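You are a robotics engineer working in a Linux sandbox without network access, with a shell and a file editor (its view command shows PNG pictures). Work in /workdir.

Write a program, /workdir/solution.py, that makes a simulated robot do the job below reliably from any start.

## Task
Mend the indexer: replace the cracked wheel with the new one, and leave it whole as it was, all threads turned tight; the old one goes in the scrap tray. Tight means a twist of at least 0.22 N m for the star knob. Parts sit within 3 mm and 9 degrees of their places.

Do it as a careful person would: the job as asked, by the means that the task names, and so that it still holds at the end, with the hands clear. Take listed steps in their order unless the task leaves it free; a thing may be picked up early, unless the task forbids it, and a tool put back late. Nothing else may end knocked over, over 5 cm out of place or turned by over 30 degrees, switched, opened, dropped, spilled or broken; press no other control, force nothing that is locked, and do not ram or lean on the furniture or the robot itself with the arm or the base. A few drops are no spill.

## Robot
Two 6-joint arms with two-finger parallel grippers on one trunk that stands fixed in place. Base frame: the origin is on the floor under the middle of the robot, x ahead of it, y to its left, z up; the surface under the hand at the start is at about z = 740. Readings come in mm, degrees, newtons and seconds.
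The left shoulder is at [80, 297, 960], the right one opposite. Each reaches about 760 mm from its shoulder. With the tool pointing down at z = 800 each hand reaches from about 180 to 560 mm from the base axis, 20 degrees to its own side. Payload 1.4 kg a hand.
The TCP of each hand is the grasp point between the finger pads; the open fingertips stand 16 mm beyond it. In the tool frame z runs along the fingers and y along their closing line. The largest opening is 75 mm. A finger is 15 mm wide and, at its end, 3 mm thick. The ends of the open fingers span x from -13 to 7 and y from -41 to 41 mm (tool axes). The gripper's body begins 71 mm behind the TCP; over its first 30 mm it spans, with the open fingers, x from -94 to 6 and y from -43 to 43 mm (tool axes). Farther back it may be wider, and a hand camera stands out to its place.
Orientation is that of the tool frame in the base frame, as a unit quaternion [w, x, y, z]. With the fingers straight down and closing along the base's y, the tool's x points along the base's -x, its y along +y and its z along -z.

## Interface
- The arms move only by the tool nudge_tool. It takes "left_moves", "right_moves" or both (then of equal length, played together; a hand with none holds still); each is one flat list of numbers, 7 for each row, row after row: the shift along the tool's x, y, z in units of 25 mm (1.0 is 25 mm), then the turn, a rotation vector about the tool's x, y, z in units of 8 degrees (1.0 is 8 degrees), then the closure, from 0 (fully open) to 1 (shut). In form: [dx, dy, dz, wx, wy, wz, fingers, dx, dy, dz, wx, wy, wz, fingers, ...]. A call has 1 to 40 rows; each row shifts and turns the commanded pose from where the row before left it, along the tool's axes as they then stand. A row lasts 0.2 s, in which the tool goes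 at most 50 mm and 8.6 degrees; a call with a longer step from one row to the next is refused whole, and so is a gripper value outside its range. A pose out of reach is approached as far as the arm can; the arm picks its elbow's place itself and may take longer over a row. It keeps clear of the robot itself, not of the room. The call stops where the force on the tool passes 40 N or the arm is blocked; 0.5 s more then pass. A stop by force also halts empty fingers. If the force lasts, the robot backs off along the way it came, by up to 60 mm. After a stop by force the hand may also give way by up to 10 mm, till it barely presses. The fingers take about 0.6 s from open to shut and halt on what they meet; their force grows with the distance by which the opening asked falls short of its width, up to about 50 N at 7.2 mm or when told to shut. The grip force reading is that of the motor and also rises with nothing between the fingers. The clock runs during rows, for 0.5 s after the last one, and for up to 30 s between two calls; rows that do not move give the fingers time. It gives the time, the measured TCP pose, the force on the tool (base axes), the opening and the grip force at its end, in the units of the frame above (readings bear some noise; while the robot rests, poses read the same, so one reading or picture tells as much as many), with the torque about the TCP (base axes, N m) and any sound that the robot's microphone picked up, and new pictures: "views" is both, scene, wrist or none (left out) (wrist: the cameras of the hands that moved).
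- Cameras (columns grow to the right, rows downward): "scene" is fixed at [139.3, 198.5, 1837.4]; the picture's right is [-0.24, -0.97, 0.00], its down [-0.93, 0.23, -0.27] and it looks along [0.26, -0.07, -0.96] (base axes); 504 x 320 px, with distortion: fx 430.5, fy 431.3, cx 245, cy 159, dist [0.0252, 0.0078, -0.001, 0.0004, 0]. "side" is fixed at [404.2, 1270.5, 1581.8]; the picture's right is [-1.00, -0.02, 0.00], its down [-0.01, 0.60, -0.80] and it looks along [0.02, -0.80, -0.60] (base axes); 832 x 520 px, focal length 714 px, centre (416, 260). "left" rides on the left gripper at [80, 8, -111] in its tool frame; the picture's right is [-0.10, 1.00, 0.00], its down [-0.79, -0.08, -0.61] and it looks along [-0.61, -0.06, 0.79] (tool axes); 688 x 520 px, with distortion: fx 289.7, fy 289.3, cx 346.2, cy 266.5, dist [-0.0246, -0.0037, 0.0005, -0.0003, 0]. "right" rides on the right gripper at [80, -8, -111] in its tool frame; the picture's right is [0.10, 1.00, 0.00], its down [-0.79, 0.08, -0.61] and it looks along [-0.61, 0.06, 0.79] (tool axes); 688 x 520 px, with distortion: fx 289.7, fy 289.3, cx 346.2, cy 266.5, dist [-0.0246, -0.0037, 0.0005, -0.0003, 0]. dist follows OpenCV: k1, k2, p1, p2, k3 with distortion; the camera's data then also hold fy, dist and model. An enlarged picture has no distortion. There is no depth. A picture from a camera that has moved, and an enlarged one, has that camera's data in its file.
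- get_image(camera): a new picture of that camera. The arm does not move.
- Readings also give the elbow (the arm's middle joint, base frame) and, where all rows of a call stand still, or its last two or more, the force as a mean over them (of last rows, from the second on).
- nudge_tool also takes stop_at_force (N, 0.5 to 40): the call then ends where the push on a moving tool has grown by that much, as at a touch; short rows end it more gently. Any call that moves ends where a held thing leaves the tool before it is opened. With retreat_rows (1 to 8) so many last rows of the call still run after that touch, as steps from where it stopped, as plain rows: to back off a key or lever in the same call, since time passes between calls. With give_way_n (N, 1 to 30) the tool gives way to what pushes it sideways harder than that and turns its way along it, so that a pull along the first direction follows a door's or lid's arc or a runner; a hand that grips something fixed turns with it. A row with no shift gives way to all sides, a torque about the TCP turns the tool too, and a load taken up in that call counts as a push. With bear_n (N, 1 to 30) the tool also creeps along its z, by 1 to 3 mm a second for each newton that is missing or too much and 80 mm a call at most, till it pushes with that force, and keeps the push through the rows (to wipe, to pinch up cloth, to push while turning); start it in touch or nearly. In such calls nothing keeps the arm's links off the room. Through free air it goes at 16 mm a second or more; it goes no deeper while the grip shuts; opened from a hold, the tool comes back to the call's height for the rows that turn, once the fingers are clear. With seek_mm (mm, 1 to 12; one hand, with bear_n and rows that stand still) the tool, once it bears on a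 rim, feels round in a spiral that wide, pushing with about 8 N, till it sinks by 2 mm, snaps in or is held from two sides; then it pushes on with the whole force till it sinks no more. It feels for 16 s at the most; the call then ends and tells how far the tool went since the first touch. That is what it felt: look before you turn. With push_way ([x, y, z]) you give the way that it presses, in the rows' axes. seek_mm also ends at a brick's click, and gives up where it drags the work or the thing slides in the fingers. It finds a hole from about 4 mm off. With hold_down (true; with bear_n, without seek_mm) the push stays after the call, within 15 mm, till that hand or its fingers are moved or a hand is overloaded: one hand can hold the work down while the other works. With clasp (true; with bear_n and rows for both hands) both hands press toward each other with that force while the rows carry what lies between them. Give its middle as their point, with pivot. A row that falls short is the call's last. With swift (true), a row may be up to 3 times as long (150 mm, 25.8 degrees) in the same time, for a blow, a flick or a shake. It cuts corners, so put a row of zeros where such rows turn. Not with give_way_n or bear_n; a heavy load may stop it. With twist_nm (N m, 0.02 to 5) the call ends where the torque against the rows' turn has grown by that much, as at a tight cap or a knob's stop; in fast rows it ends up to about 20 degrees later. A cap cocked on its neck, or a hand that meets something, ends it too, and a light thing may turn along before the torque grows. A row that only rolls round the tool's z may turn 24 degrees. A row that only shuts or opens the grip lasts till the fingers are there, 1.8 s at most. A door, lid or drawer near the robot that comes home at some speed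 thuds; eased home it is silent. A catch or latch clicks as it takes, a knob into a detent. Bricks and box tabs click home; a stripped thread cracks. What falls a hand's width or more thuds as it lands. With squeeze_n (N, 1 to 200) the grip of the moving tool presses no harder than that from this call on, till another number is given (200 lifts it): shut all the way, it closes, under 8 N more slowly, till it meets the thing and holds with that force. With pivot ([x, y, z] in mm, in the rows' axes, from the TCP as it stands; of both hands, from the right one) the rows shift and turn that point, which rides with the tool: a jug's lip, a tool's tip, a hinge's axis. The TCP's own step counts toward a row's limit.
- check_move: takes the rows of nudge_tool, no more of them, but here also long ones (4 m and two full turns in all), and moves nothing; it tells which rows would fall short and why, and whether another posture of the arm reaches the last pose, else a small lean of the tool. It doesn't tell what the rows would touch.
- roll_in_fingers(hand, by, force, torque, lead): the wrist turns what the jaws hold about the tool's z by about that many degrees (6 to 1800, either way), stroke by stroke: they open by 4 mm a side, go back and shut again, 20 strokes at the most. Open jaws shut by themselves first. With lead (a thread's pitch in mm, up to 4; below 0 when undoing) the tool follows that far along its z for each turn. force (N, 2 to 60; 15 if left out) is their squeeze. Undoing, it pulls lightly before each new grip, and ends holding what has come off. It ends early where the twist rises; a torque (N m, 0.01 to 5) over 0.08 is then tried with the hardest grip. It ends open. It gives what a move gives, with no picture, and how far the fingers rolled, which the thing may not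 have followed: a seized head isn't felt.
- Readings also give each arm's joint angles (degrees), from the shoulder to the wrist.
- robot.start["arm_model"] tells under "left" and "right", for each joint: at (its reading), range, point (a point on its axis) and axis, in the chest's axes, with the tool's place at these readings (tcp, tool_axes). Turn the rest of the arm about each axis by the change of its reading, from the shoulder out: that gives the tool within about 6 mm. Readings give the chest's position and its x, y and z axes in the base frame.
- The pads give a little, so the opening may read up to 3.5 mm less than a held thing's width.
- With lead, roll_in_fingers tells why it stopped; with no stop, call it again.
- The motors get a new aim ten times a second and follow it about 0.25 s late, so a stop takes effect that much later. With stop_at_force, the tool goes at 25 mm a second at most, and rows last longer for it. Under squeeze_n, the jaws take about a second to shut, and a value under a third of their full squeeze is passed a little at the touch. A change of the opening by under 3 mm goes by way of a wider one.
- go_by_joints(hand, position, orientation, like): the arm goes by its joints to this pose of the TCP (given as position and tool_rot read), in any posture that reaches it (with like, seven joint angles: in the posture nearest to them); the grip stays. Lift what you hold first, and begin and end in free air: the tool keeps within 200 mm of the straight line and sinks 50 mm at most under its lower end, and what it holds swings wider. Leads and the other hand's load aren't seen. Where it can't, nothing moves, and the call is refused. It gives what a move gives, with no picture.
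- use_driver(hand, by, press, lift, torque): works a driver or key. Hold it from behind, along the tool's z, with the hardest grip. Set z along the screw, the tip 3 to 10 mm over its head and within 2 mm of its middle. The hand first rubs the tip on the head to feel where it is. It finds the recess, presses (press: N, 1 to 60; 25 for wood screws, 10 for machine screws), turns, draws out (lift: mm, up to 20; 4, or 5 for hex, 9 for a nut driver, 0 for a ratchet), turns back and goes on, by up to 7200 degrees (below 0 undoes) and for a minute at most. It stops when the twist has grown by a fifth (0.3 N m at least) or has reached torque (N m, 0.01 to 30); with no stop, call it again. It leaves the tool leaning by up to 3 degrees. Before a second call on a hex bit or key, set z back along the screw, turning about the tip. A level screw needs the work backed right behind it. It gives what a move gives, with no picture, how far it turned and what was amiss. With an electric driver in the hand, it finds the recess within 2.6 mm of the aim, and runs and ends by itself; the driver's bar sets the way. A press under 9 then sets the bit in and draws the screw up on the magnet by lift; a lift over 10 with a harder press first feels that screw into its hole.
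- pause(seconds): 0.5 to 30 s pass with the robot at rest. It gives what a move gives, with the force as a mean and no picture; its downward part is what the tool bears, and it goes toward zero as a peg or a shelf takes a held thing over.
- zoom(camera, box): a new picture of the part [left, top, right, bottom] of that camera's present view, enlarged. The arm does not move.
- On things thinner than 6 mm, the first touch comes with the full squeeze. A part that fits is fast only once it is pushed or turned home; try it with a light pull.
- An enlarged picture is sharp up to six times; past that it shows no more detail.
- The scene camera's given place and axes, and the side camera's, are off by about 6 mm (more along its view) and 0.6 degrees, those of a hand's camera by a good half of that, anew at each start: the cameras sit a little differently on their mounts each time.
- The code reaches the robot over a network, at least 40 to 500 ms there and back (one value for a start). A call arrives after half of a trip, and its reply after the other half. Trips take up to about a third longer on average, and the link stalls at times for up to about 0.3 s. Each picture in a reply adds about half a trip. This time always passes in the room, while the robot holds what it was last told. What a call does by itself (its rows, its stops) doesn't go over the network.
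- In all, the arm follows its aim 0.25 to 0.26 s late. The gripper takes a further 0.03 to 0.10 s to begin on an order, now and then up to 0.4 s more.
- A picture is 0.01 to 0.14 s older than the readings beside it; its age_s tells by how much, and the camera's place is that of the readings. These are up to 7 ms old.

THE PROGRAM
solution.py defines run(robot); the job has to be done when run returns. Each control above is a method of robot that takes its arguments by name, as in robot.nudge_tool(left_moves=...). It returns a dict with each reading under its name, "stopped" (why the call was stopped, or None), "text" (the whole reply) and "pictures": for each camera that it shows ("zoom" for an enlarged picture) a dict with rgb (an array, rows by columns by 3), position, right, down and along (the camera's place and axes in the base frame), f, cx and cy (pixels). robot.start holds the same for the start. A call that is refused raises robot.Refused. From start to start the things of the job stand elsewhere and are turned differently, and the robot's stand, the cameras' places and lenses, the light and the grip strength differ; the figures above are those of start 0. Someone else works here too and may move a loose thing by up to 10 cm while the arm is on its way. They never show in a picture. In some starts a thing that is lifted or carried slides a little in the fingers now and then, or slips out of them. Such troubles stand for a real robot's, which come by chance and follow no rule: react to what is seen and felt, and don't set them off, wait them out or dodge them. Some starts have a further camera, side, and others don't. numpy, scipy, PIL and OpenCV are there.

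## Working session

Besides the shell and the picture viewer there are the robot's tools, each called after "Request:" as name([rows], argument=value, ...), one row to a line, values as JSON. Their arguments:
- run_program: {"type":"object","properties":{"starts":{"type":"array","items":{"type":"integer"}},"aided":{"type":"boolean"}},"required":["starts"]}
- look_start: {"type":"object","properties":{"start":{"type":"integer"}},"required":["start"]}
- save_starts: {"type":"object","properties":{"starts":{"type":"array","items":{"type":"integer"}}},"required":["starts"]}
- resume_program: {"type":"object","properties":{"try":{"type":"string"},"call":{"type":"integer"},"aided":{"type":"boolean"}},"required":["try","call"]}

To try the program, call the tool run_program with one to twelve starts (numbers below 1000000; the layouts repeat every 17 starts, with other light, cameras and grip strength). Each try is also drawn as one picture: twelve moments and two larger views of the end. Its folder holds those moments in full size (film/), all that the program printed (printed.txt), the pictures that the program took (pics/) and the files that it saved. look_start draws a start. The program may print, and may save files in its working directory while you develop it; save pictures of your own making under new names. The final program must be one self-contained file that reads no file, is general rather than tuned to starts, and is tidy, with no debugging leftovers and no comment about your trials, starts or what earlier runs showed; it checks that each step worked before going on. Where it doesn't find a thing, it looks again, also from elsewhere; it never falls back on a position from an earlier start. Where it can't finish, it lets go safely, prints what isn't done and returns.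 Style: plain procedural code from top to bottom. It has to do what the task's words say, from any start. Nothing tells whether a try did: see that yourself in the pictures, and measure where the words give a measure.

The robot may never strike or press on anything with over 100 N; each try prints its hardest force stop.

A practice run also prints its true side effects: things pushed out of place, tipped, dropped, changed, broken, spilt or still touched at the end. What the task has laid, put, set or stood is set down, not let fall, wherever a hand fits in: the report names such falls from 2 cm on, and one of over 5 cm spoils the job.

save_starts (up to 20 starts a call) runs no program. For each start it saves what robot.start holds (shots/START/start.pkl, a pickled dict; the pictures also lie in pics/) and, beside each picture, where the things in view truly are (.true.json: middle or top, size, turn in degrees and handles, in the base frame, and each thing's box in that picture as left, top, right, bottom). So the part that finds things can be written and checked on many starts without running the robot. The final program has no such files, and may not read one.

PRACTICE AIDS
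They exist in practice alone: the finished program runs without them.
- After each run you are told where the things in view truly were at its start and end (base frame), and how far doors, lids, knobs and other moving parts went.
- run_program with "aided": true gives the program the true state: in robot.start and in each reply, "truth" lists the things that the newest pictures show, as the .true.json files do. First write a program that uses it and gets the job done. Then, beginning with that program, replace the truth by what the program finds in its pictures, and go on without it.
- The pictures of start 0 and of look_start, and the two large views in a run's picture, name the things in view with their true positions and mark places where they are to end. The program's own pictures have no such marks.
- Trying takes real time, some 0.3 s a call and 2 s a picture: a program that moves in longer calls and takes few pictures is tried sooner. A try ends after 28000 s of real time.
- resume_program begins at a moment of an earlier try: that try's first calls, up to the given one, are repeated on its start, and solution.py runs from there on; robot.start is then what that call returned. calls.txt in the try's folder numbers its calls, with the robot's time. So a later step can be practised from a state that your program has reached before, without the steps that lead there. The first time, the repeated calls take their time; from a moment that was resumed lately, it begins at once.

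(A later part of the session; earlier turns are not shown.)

```bash
cd /workdir && cat src/d_fit.py src/e_find.py
```

```text
# ---------------------------------------------------------------- fitting edge models to pictures

def project(picture, points):
    """Pixels of points given in the camera's frame."""
    depth = np.maximum(points[..., 2], 1.0)
    x, y = points[..., 0] / depth, points[..., 1] / depth
    if picture.get("dist") is not None:
        k1, k2, p1, p2, k3 = picture["dist"]
        r2 = np.minimum(x * x + y * y, 3.0)
        gain = 1 + r2 * (k1 + r2 * (k2 + r2 * k3))
        x, y = x * gain + 2 * p1 * x * y + p2 * (r2 + 2 * x * x), y * gain + p1 * (r2 + 2 * y * y) + 2 * p2 * x * y
    return np.stack([picture["cx"] - 0.5 + picture["f"] * x,
                     picture["cy"] - 0.5 + picture.get("fy", picture["f"]) * y], -1)


def sample(image, pixels):
    pixels = pixels.astype(np.float32)
    return cv2.remap(image, pixels[..., 0], pixels[..., 1], cv2.INTER_LINEAR, borderMode=cv2.BORDER_REPLICATE)


def prepared(hand, picture):
    """The picture with smoothed tones, tints (log of red and blue to green, log brightness) and a hand mask."""
    picture = dict(picture)
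    picture["tones"] = cv2.GaussianBlur(16 * np.sqrt(picture["rgb"].astype(np.float32)), (0, 0), 0.8)
    red, green, blue = np.moveaxis(np.log((picture["tones"] / 16) ** 2 + 8), -1, 0)
    picture["tints"] = np.dstack([red - green, blue - green, (red + green + blue) / 3])
    covered = np.zeros(picture["rgb"].shape[:2], np.uint8)
    tip, knee, root = (-4, 3.5, 14), (-33, 8.5, -14), (-85, 29, -62)
    blocks = [[(x, y, z) for x in (-95, 10) for y in (-66, 66) for z in (-58, -100)]]
    for side in (1, -1):
        for levels in ((tip, knee), (knee, root)):
            blocks.append([(x, side * (hand.gap / 2 + y), z) for back, thick, z in levels
                           for x in (back, 7.5) for y in (-1, thick)])
    for block in blocks:
        corners = project(picture, carry(inv(mount_pose(hand)), block))
        cv2.fillConvexPoly(covered, cv2.convexHull(np.clip(corners, -9999, 9999).astype(np.int32)), 1)
    picture["covered"] = covered
    return picture


def photograph(hand):
    return prepared(hand, hand.robot.get_image(camera=hand.name)["pictures"][hand.name])


def enlarge(hand, points):
    """An enlarged picture that holds these points."""
    whole = hand.robot.start["pictures"][hand.name]
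    size = np.array(whole["rgb"].shape[1::-1], float)
    pixels = np.clip(project(whole, carry(inv(camera_pose(hand)), points)), 0, size)
    half = size / 2 * np.clip((np.ptp(pixels, axis=0) / size).max(), 0.2, 0.98)
    middle = np.clip((pixels.min(0) + pixels.max(0)) / 2, half + 0.5, size - half - 0.5)
    reply = hand.robot.zoom(camera=hand.name, box=[*(middle - half).tolist(), *(middle + half).tolist()])
    return prepared(hand, reply["pictures"]["zoom"])


def hidden_by(solid, points, eye):
    rays = eye - points
    span = np.c_[solid.bottom + 0.4 - points[:, 2], solid.top - 0.4 - points[:, 2]] / (rays[:, 2:] + 1e-9)
    span = np.sort(np.clip(span, 0, 1), 1)
    along = span[:, :1] + np.diff(span) * np.linspace(0, 1, 10)
    cells = np.round((points[:, None, :2] + along[..., None] * rays[:, None, :2] - solid.corner) * 4)
    cells = np.clip(cells, 0, np.array(solid.plan.shape[::-1]) - 1).astype(int)
    return solid.plan[cells[..., 1], cells[..., 0]].any(1) & (span[:, 1] > span[:, 0])


def in_camera(hand, things, calibration=None):
    """Pose of each thing in the camera's frame; a held thing's own pose is in the tool's frame."""
    from_tool = inv(mount_pose(hand, calibration))
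    from_base = from_tool @ inv(tool_pose(hand, calibration))
    return [(from_tool if thing.held else from_base) @ thing.pose for thing in things]


def visible_edges(picture, things, poses, index):
    """Edge samples of one thing that the picture should show."""
    edges = things[index].shape.edges
    points = carry(poses[index], edges[:, :3])
    pixels = np.round(project(picture, points)).astype(int)
    height, width = picture["rgb"].shape[:2]
    shown = (points[:, 2] > 25) & (pixels > 4).all(1) & (pixels < [width - 5, height - 5]).all(1)
    if things[index].shape.solids:
        shown[shown] = picture["covered"][pixels[shown, 1], pixels[shown, 0]] == 0
        for thing, pose in zip(things, poses):
            back = inv(pose)
            for solid in thing.shape.solids:
                shown[shown] = ~hidden_by(solid, carry(back, points[shown]), back[:3, 3])
    return edges[shown]


def pixels_and_normals(picture, pose, edges):
    pixels = project(picture, carry(pose, edges[:, :3]))
    along = project(picture, carry(pose, edges[:, :3] + 0.1 * edges[:, 3:])) - pixels
    return pixels, along[..., ::-1] * [1, -1] / (norm(along, axis=-1, keepdims=True) + 1e-9)


def nearest_edge(picture, pixels, normals, reach):
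    """Distance along each normal to the likeliest edge within reach, and that edge's contrast."""
    offsets = np.arange(-np.ceil(reach) - 1, np.ceil(reach) + 1.1, 0.5)
    line = pixels[:, None] + offsets[:, None] * normals[:, None]
    sideways = (normals[:, ::-1] * [1, -1])[:, None]
    profile = sum(sample(picture["tones"], line + k * sideways) for k in (-2, 0, 2)) / 3
    slope = norm(profile[:, 2:] - profile[:, :-2], axis=2)
    left, middle, right, offsets = slope[:, :-2], slope[:, 1:-1], slope[:, 2:], offsets[2:-2]
    peaks = middle * ((middle >= left) & (middle > right))
    best = (np.arange(len(pixels)), np.argmax(np.sqrt(peaks) * np.exp(-0.85 * (offsets / reach) ** 2), 1))
    bend = np.minimum(left[best] - 2 * middle[best] + right[best], -1e-6)
    return offsets[best[1]] + np.clip(0.25 * (left[best] - right[best]) / bend, -0.5, 0.5), peaks[best]


def fit(hand, pictures, things, reaches=(3, 2, 1.2, 0.8)):
    """Adjust the hand's calibration and the things' poses, each within its spread, to the pictures.

    Each thing gets .match, the share of its visible edges that were found, and .seen, their number.
    """
    count = len(hand.calibration)
    first = [thing.pose for thing in things]
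    spread = np.concatenate([thing.spread for thing in things]).astype(float)
    free = np.r_[np.ones(count, bool), spread > 0]
    prior = np.diag(np.r_[np.zeros(count), 1 / np.maximum(spread, 1e-3) ** 2])
    prior[:count, :count] = inv(hand.doubt)
    prior = prior[np.ix_(free, free)]
    change = np.zeros(len(free))

    def poses_at(values):
        for k, thing in enumerate(things):
            own = values[count + 6 * k:][:6]
            thing.pose = first[k] @ frame(own[:3], own[3:])
        return in_camera(hand, things, hand.calibration + values[:count])

    for reach in reaches:
        nudged = [poses_at(change + 0.01 * unit) for unit in np.eye(len(free))[free]]
        poses = poses_at(change)
        misses, slopes, scales, owners, shown = [], [], [], [], np.zeros(len(things))
        for picture in pictures:
            for k, pose in enumerate(poses):
                edges = visible_edges(picture, things, poses, k)
                if len(edges) < 4:
                    continue
                per_mm = picture["f"] / carry(pose, edges[:, :3])[:, 2].mean()
                pixels, normals = pixels_and_normals(picture, pose, edges)
                miss, contrast = nearest_edge(picture, pixels, normals, max(2.5, reach * per_mm))
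                slope = [((project(picture, carry(other[k], edges[:, :3])) - pixels) * normals).sum(1) / 0.01
                         for other in nudged]
                found = contrast > 2.5
                shown[k] += len(edges)
                misses.append(miss[found])
                slopes.append(np.transpose(slope)[found])
                scales.append(np.full(found.sum(), 0.35 + 0.2 * reach * per_mm))
                owners.append(np.full(found.sum(), k))
        if not misses:
            break
        miss, slope, scale, owner = (np.concatenate(v) for v in (misses, slopes, scales, owners))
        step = np.zeros(free.sum())
        for widen in (3, 2, 1.4, 1, 1):
            weight = 1 / (1 + ((miss - slope @ step) / (widen * scale)) ** 2) ** 2 / (3 * scale) ** 2
            information = prior + slope.T @ (weight[:, None] * slope)
            step = np.linalg.solve(information, slope.T @ (weight * miss) - prior @ change[free])
        change[free] += step
    poses_at(change)
    for k, thing in enumerate(things):
        thing.seen = int((abs(miss - slope @ step) < 1.5 * scale)[owner == k].sum()) if misses else 0
        thing.match = thing.seen / max(shown[k], 1)
    if misses:
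        hand.calibration = hand.calibration + change[:count]
        hand.doubt = inv(information)[:count, :count]


def edge_tensor(tones, blur):
    """Smoothed products xx, xy and yy of the slopes of the tones."""
    sigma = max(0.5 * blur, 0.3)
    tones = cv2.GaussianBlur(tones, (0, 0), sigma)
    dx, dy = (cv2.Sobel(tones, cv2.CV_32F, *order) * (1 + sigma) / 8 for order in ((1, 0), (0, 1)))
    return cv2.GaussianBlur(np.dstack([(dx * dx).sum(2), (dx * dy).sum(2), (dy * dy).sum(2)]), (0, 0), sigma)


def edge_scores(picture, edges, poses, blur):
    """How well the edge samples lie on the picture's edges, for each of many poses in the camera."""
    tensor = edge_tensor(picture["tones"], blur)
    pixels, normals = (np.array(v) for v in zip(*[pixels_and_normals(picture, pose, edges) for pose in poses]))
    xx, xy, yy = np.moveaxis(sample(tensor, pixels), -1, 0)
    across = xx * normals[..., 0] ** 2 + 2 * xy * normals[..., 0] * normals[..., 1] + yy * normals[..., 1] ** 2
    sharp = np.sqrt(np.maximum(across, 0)) - np.sqrt(np.maximum(xx + yy - across, 0))
    return (sharp / (np.sqrt(xx + yy) + 4)).mean(1)


def grid(*axes):
    return np.stack(np.meshgrid(*axes), -1).reshape(-1, len(axes))


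def spaced(span, step):
    return step * np.arange(-(span // step), span // step + 1)


def scan(hand, picture, things, changes, spacing):
    """Give the first thing the best of several trial changes: along the tool's axes if held, else its own."""
    thing, poses = things[0], in_camera(hand, things)
    edges = visible_edges(picture, things, poses, 0)
    if len(edges) > 8:
        steps = [frame(change[:3], change[3:]) for change in changes]
        trials = [step @ thing.pose if thing.held else thing.pose @ step for step in steps]
        viewer = poses[0] @ inv(thing.pose)
        blur = 0.5 * spacing * picture["f"] / poses[0][2, 3]
        thing.pose = trials[np.argmax(edge_scores(picture, edges, [viewer @ trial for trial in trials], blur))]


def realign(hand, picture, things, pivot, changes, spacing):
    """Correct the calibration coarsely: try changes about a pivot on all things that are not held."""
    poses, edges = in_camera(hand, things), []
    for k, thing in enumerate(things):
        if not thing.held:
            own = visible_edges(picture, things, poses, k)
            edges.append(np.c_[carry(thing.pose, own[:, :3]), own[:, 3:] @ thing.pose[:3, :3].T])
    edges, camera = np.vstack(edges), camera_pose(hand)
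    if len(edges) > 20:
        views = [inv(camera) @ pivot @ frame(change[:3], change[3:]) @ inv(pivot) for change in changes]
        blur = 0.6 * spacing * picture["f"] / norm(camera[:3, 3] - edges[:, :3].mean(0))
        best = np.argmax(edge_scores(picture, edges[::2], views, blur))
        if norm(changes[best]) > spacing:
            slope = np.transpose([difference(tool_pose(hand, hand.calibration + unit) @ mount_pose(hand), camera)
                                  for unit in np.eye(len(hand.calibration))[:9]])
            gain = hand.doubt[:9, :9] @ slope.T
            hand.calibration[:9] += gain @ np.linalg.solve(slope @ gain, difference(inv(views[best]), camera))


def calibrate_camera(hand):
    """Find where the camera sits relative to the open fingers."""
    fingers = Record(shape=finger_shape(hand.gap), pose=np.eye(4), held=True, spread=np.zeros(6))
    corners = grid([6.5], [-62, 62], [32, -40])
    picture = enlarge(hand, carry(tool_pose(hand), corners))
    scan(hand, picture, [fingers], grid(spaced(6, 2), spaced(9, 1.5), spaced(14, 2), [0], [0], [0]), 1.5)
    before = hand.calibration.copy(), hand.doubt
    hand.calibration[9:12] -= fingers.pose[:3, 3]
    fingers.pose = np.eye(4)
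    fit(hand, [picture], [fingers], (2, 1.5, 1, 0.6))
    if fingers.match < 0.8:
        hand.calibration, hand.doubt = before
    return fingers.match >= 0.8


# ---------------------------------------------------------------- finding things

# Tints relative to the table's, and how much they vary.
PURPLE = (0.22, 0.42, -0.15), (0.13, 0.18, 0.6)
RED = (1.15, -0.17, -0.55), (0.4, 0.2, 0.6)
ORANGE = (0.95, -0.85, -0.2), (0.35, 0.4, 0.7)
GREEN = (-0.45, -0.5, -0.3), (0.22, 0.2, 0.6)
BRASS = (0.38, -0.6, -0.1), (0.17, 0.25, 0.6)
TAN = (0.22, -0.32, 0.2), (0.13, 0.14, 0.5)
WHITE = (0.13, -0.12, 0.42), (0.12, 0.1, 0.22)
GREY = (0.14, -0.06, -0.05), (0.08, 0.09, 0.4)
BLACK = (0.16, -0.07, -1.0), (0.16, 0.16, 0.45)

CELL = 4.0
CELLS = np.stack(np.meshgrid(np.arange(100, 860, CELL), np.arange(-560, 900, CELL)), -1)


def placed(hand, thing):
    return tool_pose(hand) @ thing.pose if thing.held else thing.pose


def top_view(hand, picture, places, height, screens=()):
    """Pixels of places on a level plane, and which of them show from near by, past the load and other screens."""
    spots = np.insert(places, 2, height, axis=-1)
    points = carry(inv(camera_pose(hand)), spots)
    pixels = project(picture, points)
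    shown = (points[..., 2] > 0.45 * norm(points, axis=-1)) & (norm(points, axis=-1) < 620)
    shown &= (pixels > 1).all(-1) & (pixels < np.array(picture["rgb"].shape[1::-1]) - 2).all(-1)
    shown &= sample(picture["covered"], pixels) == 0
    for thing in [*screens, *([hand.load] if hand.load else [])]:
        back, hidden = inv(placed(hand, thing)), np.zeros(shown.shape, np.uint8)
        for solid in thing.shape.solids:
            hidden[shown] |= hidden_by(solid, carry(back, spots[shown]), (back @ camera_pose(hand))[:3, 3])
        shown &= cv2.dilate(hidden, np.ones((7, 7))) == 0
    return pixels, shown


def table_tint(hand, picture):
    """Tint of the bare table: a hand's first picture fixes the hue, each picture the brightness."""
    pixels, shown = top_view(hand, picture, CELLS, TABLE)
    tints = sample(picture["tints"], pixels)[shown]
    if hand.hue is None:
        dull = tints[norm(tints[:, :2], axis=1) < 0.35]
        hand.hue = np.median(dull[dull[:, 1] - dull[:, 0] >= np.median(dull[:, 1] - dull[:, 0]), :2], 0)
        for _ in range(3):
            hand.hue = np.median(dull[norm(dull[:, :2] - hand.hue, axis=1) < 0.08, :2], 0)
    bare = norm(tints[:, :2] - hand.hue, axis=1) < 0.06
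    return np.r_[hand.hue, np.median(tints[bare if bare.any() else ~bare, 2])]


def likeness(hand, picture, colour):
    usual, spread = colour
    return np.exp(-0.5 * (((picture["tints"] - table_tint(hand, picture) - usual) / spread) ** 2).sum(2)).astype("f")


def sightings(hand, picture, thing, level, near, span):
    """The likeliest upright poses, with scores, of a thing standing on a level within span of a place."""
    shape, solid = thing.shape, thing.shape.solids[0]
    cell = max(shape.radius / 22, 1.0)
    steps = np.arange(-span - shape.radius, span + shape.radius, cell)
    places = np.stack(np.meshgrid(steps, steps), -1) + near
    pixels, shown = top_view(hand, picture, places, level + solid.top)
    shown = shown.astype(np.float32)
    coloured = sample(likeness(hand, picture, thing.colour), pixels) * shown
    xx, xy, yy = np.moveaxis(edge_tensor(sample(picture["tones"], pixels), 2.0), -1, 0)
    fade = cv2.erode(shown, np.ones((5, 5))) / (xx + yy + 5 * np.sqrt(xx + yy) + 1e-3)
    middle = int(shape.radius * 1.3 / cell)
    offsets = cell * (np.stack(np.meshgrid(*[np.arange(2 * middle + 1)] * 2), -1) - middle)
    best, best_yaw = np.zeros(shown.shape), np.zeros(shown.shape)
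    for yaw in np.arange(0, max(shape.period, 1), 6.0):
        turn = upright(0, 0, 0, yaw)[:2, :2].T
        outline = solid.outline @ turn / cell + middle
        inside, along, across = np.zeros((3, 2 * middle + 1, 2 * middle + 1), np.float32)
        cv2.fillPoly(inside, [np.round(outline).astype(np.int32)], 1)
        around = cv2.dilate(inside, np.ones((9, 9))) - inside
        inside *= sample(solid.plan, (offsets @ turn.T - solid.corner) * 4)
        rim = edges_of(outline, 0)
        columns, rows = np.round(rim[:, :2]).astype(int).T
        along[rows, columns], across[rows, columns] = rim[:, 4] ** 2 - rim[:, 3] ** 2, -2 * rim[:, 3] * rim[:, 4]
        edged = cv2.filter2D((xx - yy) * fade, -1, along) + cv2.filter2D(2 * xy * fade, -1, across)
        filled, spilt = (cv2.filter2D(coloured, -1, area) / np.maximum(cv2.filter2D(shown, -1, area), 0.6 * area.sum())
                         for area in (inside, around))
        score = np.sqrt(np.maximum(filled, 0)) * (filled - spilt + edged / len(rim))
        best, best_yaw = np.maximum(best, score), np.where(score > best, yaw, best_yaw)
    found = []
    for _ in range(3):
        peak = np.unravel_index(np.argmax(best), best.shape)
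        found.append((best[peak], upright(*places[peak], level, best_yaw[peak])))
        best[norm(places - places[peak], axis=-1) < shape.radius] = 0
    return found
```

```bash
cd /workdir && cat src/f_bench.py src/g_handle.py
```

```text
# ---------------------------------------------------------------- what is on the bench

STUD_TOP = 133.0
CLEAR = TABLE + 174.0  # at this height of the TCP, fingers and load pass over the stud
STEADY = np.array([0.3, 0.3, 0.4, 0.2, 0.2, 1.0])
SEATED = np.array([1.0, 1.0, 3.0, 1.0, 1.0, 4.0])
LOOSE = np.array([8.0, 8.0, 4.0, 0.3, 0.3, 6.0])
ASKEW = np.array([8.0, 8.0, 15.0, 10.0, 10.0, 8.0])
GRIPPED = np.array([2.0, 2.0, 2.0, 2.5, 2.5, 3.0])


def make_thing(name, shape, colour=None, seat=0.0, width=0.0, grip=0.0, flats=15.0):
    """seat: its height on the shaft; it is gripped across width, the TCP at height grip, every flats degrees."""
    return Record(name=name, shape=shape, colour=colour, seat=seat, width=width, grip=grip, flats=flats,
                  pose=None, held=False, lost=False, spread=np.zeros(6), match=0.0, seen=0)


def make_bench(robot):
    cracked = make_thing("cracked wheel", WHEEL, TAN, 50, 34, 22.5)
    new = make_thing("new wheel", WHEEL, WHITE, 50, 34, 22.5)
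    kept = [make_thing("spacer", SPACER, GREY, 69, 29, 16), make_thing("pocket wheel", WHEEL, PURPLE, 81, 34, 22.5),
            make_thing("timing cam", CAM, GREEN, 100, 48, 15, 90), make_thing("washer", WASHER, BRASS, 110, 32, 15),
            make_thing("star knob", KNOB, BLACK, 118, 38, 19, 60)]
    return Record(left=make_hand(robot, "left"), right=make_hand(robot, "right"),
                  base=make_thing("indexer", BASE), tray=make_thing("scrap tray", TRAY, RED),
                  cracked=cracked, new=new, kept=kept, knob=kept[-1], stack=[cracked, *kept],
                  bare=np.zeros(CELLS.shape[:2], bool), pale=np.zeros(CELLS.shape[:2], bool), off_board=None)


def off_shaft(bench, pose):
    return norm(pose[:2, 3] - bench.base.pose[:2, 3])


def indexer(bench, without=None):
    """The base and the parts that are on it."""
    seated = [part for part in bench.stack if part is not without]
    for part in seated:
        if part is bench.knob:
            part.spread = SEATED
        else:
            part.pose, part.spread = raised(bench.base.pose, part.seat), STEADY
    return [bench.base, *seated]


def lying_about(bench):
    things = [bench.tray, bench.cracked, bench.new, *bench.kept]
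    return [thing for thing in things
            if thing.pose is not None and not thing.held and all(thing is not part for part in bench.stack)]


def chart(bench, hand, picture):
    """Note from a picture where the table is bare, and where a big pale board, the leaflet, stands."""
    pixels, shown = top_view(hand, picture, CELLS, TABLE, indexer(bench))
    tints = (sample(picture["tints"], pixels) - table_tint(hand, picture))[shown]
    bench.bare[shown] = (norm(tints[:, :2], axis=1) < 0.085) & (tints[:, 2] < 0.35)
    bench.pale[shown] = ~bench.bare[shown] & (norm(tints[:, :2], axis=1) < 0.4) & (tints[:, 2] > -0.1)
    board = cv2.morphologyEx(bench.pale.astype(np.uint8), cv2.MORPH_CLOSE, np.ones((5, 5)))
    board = cv2.morphologyEx(board, cv2.MORPH_OPEN, np.ones((15, 15)))
    board[CELLS[..., 0] < bench.base.pose[0, 3] + 100] = 0
    bench.off_board = CELL * (cv2.distanceTransform(1 - board, cv2.DIST_L2, 3).clip(0, 99)
                              - cv2.distanceTransform(board, cv2.DIST_L2, 3))


def look(bench, hand, thing, spread):
    """Fit a thing, with the indexer if it is near, to new pictures, and return the thing's pose in the room."""
    pose, shape = placed(hand, thing), thing.shape
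    others = indexer(bench, thing) if off_shaft(bench, pose) < 50 else []
    things = [thing, *others, *([hand.load] if hand.load and not thing.held else [])]
    reach = max(shape.radius + 14, 32)
    pictures = [enlarge(hand, carry(pose, grid([-reach, reach], [-reach, reach], [0, shape.height]))), photograph(hand)]
    thing.spread = spread * [1, 1, 1, 1, 1, shape.period > 0]
    if others:
        shifts = grid(spaced(9, 1.5), spaced(9, 1.5), [0], [0], [0], [0])
        realign(hand, pictures[1], things, bench.base.pose, shifts, 1.5)
    first = thing.pose
    fit(hand, pictures, things)
    if thing.match < 0.75:
        before = thing.pose, thing.match, thing.seen
        thing.pose = first
        if thing.held:
            scan(hand, pictures[0], things, grid(spaced(8, 2), [0], spaced(10, 2), [0], spaced(25, 5), [0]), 2.5)
        else:
            yaws = spaced(shape.period / 2, 6)
            slack = np.minimum(1.2 * spread, 10)
            scan(hand, pictures[0], things, grid(*[spaced(s, 2) for s in slack[:2]], [0], [0], [0], yaws), 2.5)
        fit(hand, pictures, things, (4, 3, 2, 1.2, 0.8))
        if thing.match < before[1]:
            thing.pose, thing.match, thing.seen = before
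    if others and bench.base.match < 0.45:
        raise Trouble("the indexer is not seen where it should be")
    return placed(hand, thing)


def recognised(thing):
    return thing.match > 0.55 and thing.seen > 30


def lookout(hand, bearing, radius=310.0):
    return pointing_down((*hand.points[0, :2] + radius * heading(bearing), TABLE + 225), bearing)


def over(hand, tool):
    return within_reach(hand, raised(tool, max(CLEAR - tool[2, 3], 0)))


def rise(hand):
    """Go straight up until fingers and load clear everything."""
    for _ in range(3):
        tool = tool_pose(hand)
        if tool[2, 3] > CLEAR - 7:
            return
        low = tool[2, 3] < CLEAR - 50
        way = [within_reach(hand, raised(tool, 30))] if low else []
        move(hand, *way, over(hand, tool), step=10 if hand.load else 20)
    if tool_pose(hand)[2, 3] < CLEAR - 12:
        raise Trouble(f"the {hand.name} hand does not come up")


def go_over(hand, tool):
    rise(hand)
    travel(hand, over(hand, tool))


def stand_by(hand):
    go_over(hand, lookout(hand, 20 * np.sign(hand.points[0, 1]), 270))


def lock_on(bench, hand, picture):
    """Calibrate a hand on the indexer from a rough start: on its plate first, then on all of it."""
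    things = indexer(bench)
    hidden = [Record(**{**vars(part), "shape": Record(edges=np.zeros((0, 6)), solids=part.shape.solids)})
              for part in things[1:]]
    before, doubt = hand.calibration.copy(), hand.doubt
    plate = raised(bench.base.pose, 13)
    realign(hand, picture, things, plate, grid(spaced(40, 4), spaced(40, 4), [0], [0], [0], spaced(6, 3)), 4)
    fit(hand, [picture], [bench.base, *hidden], (12, 9, 6, 4, 2, 1.2))
    hand.doubt = doubt
    realign(hand, picture, things, plate, grid([0], [0], [0], spaced(5, 0.5), spaced(5, 0.5), [0]), 1)
    fit(hand, [picture], things, (3, 2, 1.5, 1.2))
    if bench.base.match > 0.65 and bench.base.seen > 50:
        return True
    hand.calibration, hand.doubt = before, doubt
    return False


def sight_indexer(bench, hand):
    """Look for the pocket wheel, and round it for the orange sensor, which tells how the indexer is turned."""
    picture, wheel = photograph(hand), bench.kept[1]
    orange = likeness(hand, picture, ORANGE)
    pose = sightings(hand, picture, wheel, TABLE + wheel.seat, tool_pose(hand)[:2, 3], 100)[0][1]
    turned = [raised(pose, -wheel.seat) @ upright(0, 0, 0, 90 * k) for k in range(4)]
    patches = [carry(base, grid(spaced(18, 2), 66 + spaced(14, 2), [110]))[None, :, :2] for base in turned]
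    shares = [sample(orange, top_view(hand, picture, patch, TABLE + 110)[0]).mean() for patch in patches]
    bench.base.pose = turned[np.argmax(shares)]
    bench.knob.pose = raised(bench.base.pose, bench.knob.seat)
    return max(shares) > 0.06 and lock_on(bench, hand, picture)


def find_indexer(bench):
    """Find the indexer, calibrate the left hand on it, and place it by the arm's readings near its start."""
    hand, wheel = bench.left, bench.kept[1]
    views = [lookout(hand, bearing, radius) for radius in (340, 400, 260) for bearing in (-30, -5, -55, 20, -80, 45)]
    for view in views:
        go_over(hand, view)
        hand.calibrated = hand.calibrated or calibrate_camera(hand)
        score, pose = sightings(hand, photograph(hand), wheel, TABLE + wheel.seat, view[:2, 3], 330)[0]
        if hand.calibrated and score > 0.25:
            go_over(hand, pointing_down((*pose[:2, 3], TABLE + 205), bearing_of(hand, pose[:2, 3]) - 70))
            if sight_indexer(bench, hand):
                break
    else:
        raise Trouble("the indexer was not found")
    place = bench.base.pose[:3, 3]
    for turn in (0, 70):
        go_over(hand, pointing_down(place + [0, 0, 190], bearing_of(hand, place) + turn))
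        if not lock_on(bench, hand, photograph(hand)):
            raise Trouble("the indexer was not recognised from near by")
    seen_from = tool_pose(hand)
    hand.calibration[0] = 0
    hand.calibration[6:8] = (hand.home - forward(hand, hand.zero + hand.calibration[:6])[0])[:2, 3]
    for thing in indexer(bench):
        thing.pose = tool_pose(hand) @ inv(seen_from) @ thing.pose


def survey(bench):
    """Chart the table, and note roughly where the new wheel and the scrap tray are."""
    hand, best = bench.left, {}
    for bearing in (-60, -32, -4, 24, 52):
        go_over(hand, lookout(hand, bearing))
        picture = photograph(hand)
        chart(bench, hand, picture)
        for thing in (bench.new, bench.tray):
            score, pose = sightings(hand, picture, thing, TABLE + 2, tool_pose(hand)[:2, 3], 330)[0]
            if score > best.get(thing.name, 0.45 if thing is bench.new else 0.15):
                best[thing.name], thing.pose = score, pose


def wake(bench, hand):
    """Calibrate the second hand when it is first needed."""
    bearing = bearing_of(hand, bench.base.pose[:2, 3])
    for turn in (0, -18, 18, -36, 36):
        if not hand.calibrated:
            go_over(hand, lookout(hand, bearing + turn, 370))
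            set_gap(hand, FULL_GAP)
            hand.calibrated = calibrate_camera(hand) and lock_on(bench, hand, photograph(hand))
    if not hand.calibrated:
        raise Trouble(f"the {hand.name} hand could not be calibrated")


def sight(bench, hand, thing):
    """Look for a thing in what the hand's camera shows, on the table and on each level of the indexer."""
    picture, last = photograph(hand), thing.pose
    found = sightings(hand, picture, thing, TABLE + 2, tool_pose(hand)[:2, 3], 300)
    if thing is bench.tray:
        thing.pose = found[0][1] if found[0][0] > 0.55 else last
        return thing.pose is not last
    if off_shaft(bench, tool_pose(hand)) < 250:
        top = indexer(bench, thing)[-1]
        for level in {13.0, 44.0, top.seat + top.shape.height if top.seat else 50.0, 108.0}:
            found += sightings(hand, picture, thing, TABLE + level, bench.base.pose[:2, 3], 100)
    for score, pose in sorted(found, key=lambda sighting: -sighting[0])[:4]:
        for spread in (LOOSE, ASKEW) if score > 0.35 else ():
            before = hand.calibration.copy(), hand.doubt
            thing.pose = pose
            look(bench, hand, thing, spread)
            if recognised(thing) and abs(thing.pose[2, 3] - pose[2, 3]) < 25:
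                return True
            hand.calibration, hand.doubt = before
    thing.pose = last
    return False


def find(bench, hand, thing):
    """Find a thing that is not where it was: from where the hand is, from over its last place, then all round."""
    views = [lookout(hand, bearing * np.sign(hand.points[0, 1]), radius)
             for radius, bearings in ((320, range(-75, 76, 25)), (210, range(75, -76, -30)), (400, range(-60, 76, 25)))
             for bearing in bearings]
    if thing.pose is not None:
        place = thing.pose[:2, 3]
        views[:0] = [pointing_down((*place, CLEAR + 25), bearing_of(hand, place) + turn) for turn in (0, 75, -75)]
    for view in [None, *views]:
        if view is not None:
            go_over(hand, view)
        if sight(bench, hand, thing):
            thing.lost = False
            return
    raise Trouble(f"the {thing.name} was not found")


# ---------------------------------------------------------------- planning grips

LEANS = (0, 8, 16, 24)
SQUEEZE = 35.0
ROBOT_FRONT = 175.0  # a hand that is low down stays ahead of this
OPENING = 18.0  # the open fingers are this much wider than the part


@cache
def hand_points(gap):
    """Points on the outside of the fingers, the gripper's body and the camera, in the tool's frame."""
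    points = [grid(np.linspace(-95, 10, 11), spaced(66, 11), [-58]), grid(np.linspace(20, 105, 9), spaced(27, 9), [-88])]
    for z in np.linspace(13, -50, 9):
        back, thick = np.interp(-z, [-13, 14, 62], [-4, -33, -85]), np.interp(-z, [-13, 14, 62], [3.5, 8.5, 29])
        points.append(grid(np.linspace(back, 7, 7), np.outer([-1, 1], [gap / 2, gap / 2 + thick]).ravel(), [z]))
    return np.vstack(points)


def clearance(bench, part, tool):
    """Least distance from the opened hand to what stands round the part that it grips."""
    points = carry(tool, hand_points(part.width + OPENING))
    cells = ((points[None, :, :2] - CELLS[0, 0]) / CELL)
    least = max((sample(bench.off_board, cells)[0] + 0.5 * (points[:, 2] - TABLE)).min(), 4)
    least = min(least, max(20 + (points[:, 0].min() - ROBOT_FRONT) / 6, 4))
    obstacles = [(bench.base.pose, solid) for solid in BASE.solids[:5]]
    if off_shaft(bench, tool) > 12:
        things = [thing for thing in lying_about(bench) + indexer(bench, part) if thing is not part]
        obstacles = [(thing.pose, solid) for thing in things for solid in thing.shape.solids
                     if not (thing is bench.tray and norm(thing.pose[:2, 3] - tool[:2, 3]) < 60)]
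    for pose, solid in obstacles:
        own = carry(inv(pose), points)
        beside = sample(solid.beside, (own[None, :, :2] - solid.corner) * 4)[0]
        least = min(least, np.maximum(beside, 3 * (own[:, 2] - solid.top) + 3).min())
    return least


def strain(bench, hand, part, tool):
    """How awkward it is to hold a part with this tool pose; infinite if it cannot be done."""
    lift = CLEAR - tool[2, 3] if off_shaft(bench, tool) < 12 else 40
    room = room_at(hand, tool)
    if room > 2.5:
        room = min(room, room_at(hand, raised(tool, lift)) + 1)
    gap = clearance(bench, part, tool) if room > 2.5 else 0
    return np.inf if gap < 3 else max(10 - room, 0) + 0.6 * max(20 - gap, 0)


def best_placing(bench, hand, part, in_tool, goals):
    """Of several (cost, pose) for a held part, the best, with the strain added to its cost."""
    best = np.inf, None
    for cost, goal in sorted(goals, key=lambda option: option[0]):
        if cost < best[0]:
            cost += strain(bench, hand, part, goal @ inv(in_tool))
            best = (cost, goal) if cost < best[0] else best
    return best


def any_turn(hand, place, in_tool):
    """Upright poses at a place; those cost least for which the wrist stays near its middle."""
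    goals = [upright(*place, yaw) for yaw in range(0, 360, 15)]
    rolls = [abs(wrap(facing(goal @ inv(in_tool)) - bearing_of(hand, place))) for goal in goals]
    return [(roll / 40, goal) for roll, goal in zip(rolls, goals) if roll < 112]


def seatings(bench, hand, part, in_tool):
    """The poses in which a part can sit on the shaft; its former one costs least."""
    seat = raised(bench.base.pose, part.seat)
    if part.shape.period != 90:
        return any_turn(hand, seat[:3, 3], in_tool)
    return [(5 * (k > 0 and part is not bench.new), seat @ upright(0, 0, 0, 90 * k)) for k in range(4)]


def grip_pose(part, yaw, lean):
    pose = part.pose if tilt_of(part.pose) > 4 else levelled(part.pose)
    return pose @ pointing_down((0, 0, part.grip + lean / 16), yaw, lean)


def plan_grip(bench, hand, part, goals=None):
    """The best (yaw, lean) for gripping a part and taking it on to one of goals(in_tool), or None."""
    best, least = None, np.inf
    for lean in LEANS:
        hopeless = set()
        for yaw in np.arange(0, 360, part.flats):
            tool = grip_pose(part, yaw, lean)
            cost = 0.8 * lean + abs(wrap(facing(tool) - facing(tool_pose(hand)))) / 50
            cost += strain(bench, hand, part, tool) if cost < least and yaw % 90 not in hopeless else np.inf
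            if cost < least and goals:
                in_tool = inv(tool) @ part.pose
                cost += best_placing(bench, hand, part, in_tool, goals(in_tool))[0]
                hopeless |= {yaw % 90} if cost == np.inf else set()
            if cost < least:
                best, least = (yaw, lean), cost
    return best


def free_spot(bench, hand, part, cost):
    """A pose on the bare table for the held part, where the map of costs is low."""
    bare = bench.bare.copy()
    for thing in [bench.base, *lying_about(bench)]:
        own = carry(inv(thing.pose), np.insert(CELLS, 2, TABLE, axis=-1))[..., :2]
        outline = thing.shape.solids[0].outline
        bare &= (abs(own) > abs(outline).max(0) + 4).any(-1) | (norm(own, axis=-1) > thing.shape.radius + 4)
    room = cv2.distanceTransform(bare.astype(np.uint8), cv2.DIST_L2, 5) * CELL - part.shape.radius
    cost = np.where(room > 16, cost + 3 * np.maximum(45 - room, 0), np.inf)
    cost += 6 * np.maximum(ROBOT_FRONT + 95 - CELLS[..., 0], 0)
    cost += 2 * np.maximum(abs(norm(CELLS - hand.points[0, :2], axis=-1) - 340) - 90, 0)
    best = np.inf, None
    for _ in range(25):
        index = np.unravel_index(np.argmin(cost), cost.shape)
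        if cost[index] >= best[0]:
            break
        awkward, goal = best_placing(bench, hand, part, part.pose, any_turn(hand, (*CELLS[index], TABLE), part.pose))
        best = min(best, (cost[index] + 10 * awkward, goal), key=lambda option: option[0])
        cost[norm(CELLS - CELLS[index], axis=-1) < 22] = np.inf
    if best[1] is None:
        raise Trouble(f"there is no room on the table for the {part.name}")
    return best[1]


# ---------------------------------------------------------------- picking and placing

def grasp(hand, part):
    set_gap(hand, 0, squeeze_n=SQUEEZE)
    if not -6 < hand.gap - part.width < 5:
        set_gap(hand, part.width + OPENING)
        raise Trouble(f"the fingers missed the {part.name}")
    hand.load, part.pose, part.held = part, inv(tool_pose(hand)) @ part.pose, True


def let_go(hand):
    send(hand, [hand.joints])
    set_gap(hand, disown(hand).width + OPENING)


def pick(bench, hand, part, goals=None):
    """Go to a part, find it again if it has moved, grip it and lift it clear."""
    if part.pose is None or part.lost:
        find(bench, hand, part)
    for _ in range(4):
        grip = plan_grip(bench, hand, part, goals) or plan_grip(bench, hand, part)
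        if grip is None:
            raise Trouble(f"the {hand.name} hand cannot get at the {part.name}")
        planned = grip_pose(part, *grip)
        on_shaft = off_shaft(bench, part.pose) < 6
        go_over(hand, planned)
        set_gap(hand, part.width + OPENING)
        move(hand, raised(planned, min(40, max(CLEAR - planned[2, 3], 25))), step=20)
        look(bench, hand, part, SEATED if on_shaft else LOOSE)
        if not recognised(part):
            find(bench, hand, part)
        miss = difference(grip_pose(part, *grip), planned)
        if norm(miss[:3]) < 15 and norm(miss[3:]) < 10 and norm(difference(planned, tool_pose(hand))[:2]) < 10:
            break
    else:
        raise Trouble(f"the {part.name} does not stay in one place")
    move(hand, raised(grip_pose(part, *grip), 20), step=12)
    move(hand, raised(grip_pose(part, *grip), 5), step=6)
    look(bench, hand, part, SEATED)
    if not recognised(part):
        raise Trouble(f"the {part.name} is no longer between the fingers")
    settle(hand, grip_pose(part, *grip), 1.2, 1.0, 4)
    grasp(hand, part)
    lift(bench, hand, part)


def lift(bench, hand, part):
    bench.stack = [other for other in bench.stack if other is not part]
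    rise(hand)
    check_load(bench, hand)


def check_load(bench, hand):
    pose = look(bench, hand, hand.load, GRIPPED)
    if not recognised(hand.load):
        raise Trouble(f"the {hand.load.name} is not seen well in the hand")
    return pose


def set_down(bench, hand, goal):
    """Lower the load until it bears on what is under it, let go, and see where it stands."""
    part = hand.load
    move(hand, raised(goal, 20) @ inv(part.pose), step=20)
    look(bench, hand, part, GRIPPED)
    move(hand, raised(goal, 2) @ inv(part.pose), step=6, free=False)
    for depth in range(2, 22, 4):
        height = tool_pose(hand)[2, 3]
        move(hand, raised(goal, -depth) @ inv(part.pose), step=5, free=False)
        if height - tool_pose(hand)[2, 3] < 1.8:
            break
    if placed(hand, part)[2, 3] > goal[2, 3] + 8:
        raise Trouble(f"the {part.name} does not come down to its place")
    let_go(hand)
    part.pose = upright(*part.pose[:2, 3], goal[2, 3], yaw_of(part.pose))
    move(hand, within_reach(hand, raised(tool_pose(hand), 35)), step=12)
    look(bench, hand, part, LOOSE)
    if not recognised(part):
        find(bench, hand, part)


def park(bench, hand, cost=None):
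    """Set the load down on bare table: near the indexer, but leaving free what both hands reach."""
    part = hand.load
    if cost is None:
        cost = np.maximum(norm(CELLS - bench.base.pose[:2, 3], axis=-1), 170)
        cost += np.clip(600 - norm(CELLS - bench.right.points[0, :2], axis=-1), 0, 40) * 4
    goal = free_spot(bench, hand, part, cost)
    for _ in range(4):
        go_over(hand, goal @ inv(part.pose))
        chart(bench, hand, photograph(hand))
        if bench.bare[norm(CELLS - goal[:2, 3], axis=-1) < part.shape.radius + 10].mean() > 0.97:
            return set_down(bench, hand, goal)
        goal = free_spot(bench, hand, part, cost)
    raise Trouble(f"no bare place was found for the {part.name}")


def line_up(bench, hand, goal):
    """Bring the load to goal in free air, by eye."""
    for attempt in range(8):
        miss = difference(goal, check_load(bench, hand))
        slack = 1 + attempt / 8
        if norm(miss[:2]) < 0.7 * slack and abs(miss[2]) < 2.5 and norm(miss[3:]) < 1.1 * slack:
            return
        settle(hand, goal @ inv(hand.load.pose), 0.5, 1.5, 3)
    raise Trouble(f"the {hand.load.name} could not be lined up with the shaft")


def slide_down(bench, hand, goal, slack, wiggles):
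    """Push the load down the shaft to goal, with a wiggle if it sticks."""
    part = hand.load
    for attempt in range(wiggles + 1):
        if attempt:
            stuck = raised(goal, placed(hand, part)[2, 3] - goal[2, 3] - 4)
            turns = [(*heading(way) * 1.5 * attempt, 0, *heading(2 * way) * attempt, 2.5 * attempt * heading(3 * way)[1])
                     for way in range(0, 360, 30)]
            move(hand, *[displaced(stuck, np.array(turn)) @ inv(part.pose) for turn in turns], step=2, turn=3, free=False)
        move(hand, raised(goal, -3) @ inv(part.pose), step=5, free=False, stop_at_force=16)
        if check_load(bench, hand)[2, 3] - goal[2, 3] < slack:
            return
    raise Trouble(f"the {part.name} sticks on the shaft")


def thread_on(bench, hand, rest):
    """Take the load over the stud and down the shaft until its underside is at the height rest."""
    part = hand.load
    goal = best_placing(bench, hand, part, part.pose, seatings(bench, hand, part, part.pose))[1]
    if goal is None:
        raise Trouble(f"the {part.name} is held so that it cannot be put on")
    foot = raised(goal, -part.seat)
    go_over(hand, raised(foot, STUD_TOP + 16) @ inv(part.pose))
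    line_up(bench, hand, raised(foot, STUD_TOP + 5))
    slide_down(bench, hand, raised(foot, max(rest, 127)), 2.5, 1)
    if rest < 101:
        slide_down(bench, hand, raised(foot, 102), 2.5, 3)
    if rest < 120:
        slide_down(bench, hand, raised(foot, rest), 1.3, 3)


def is_seated(bench, part):
    miss = difference(raised(bench.base.pose, part.seat), part.pose)
    turned = abs(wrap(yaw_of(part.pose) - yaw_of(bench.base.pose), 90)) if part.shape.period == 90 else 0
    return recognised(part) and norm(miss[:2]) < 2.5 and abs(miss[2]) < 1.5 and tilt_of(part.pose) < 4 and turned < 6
```

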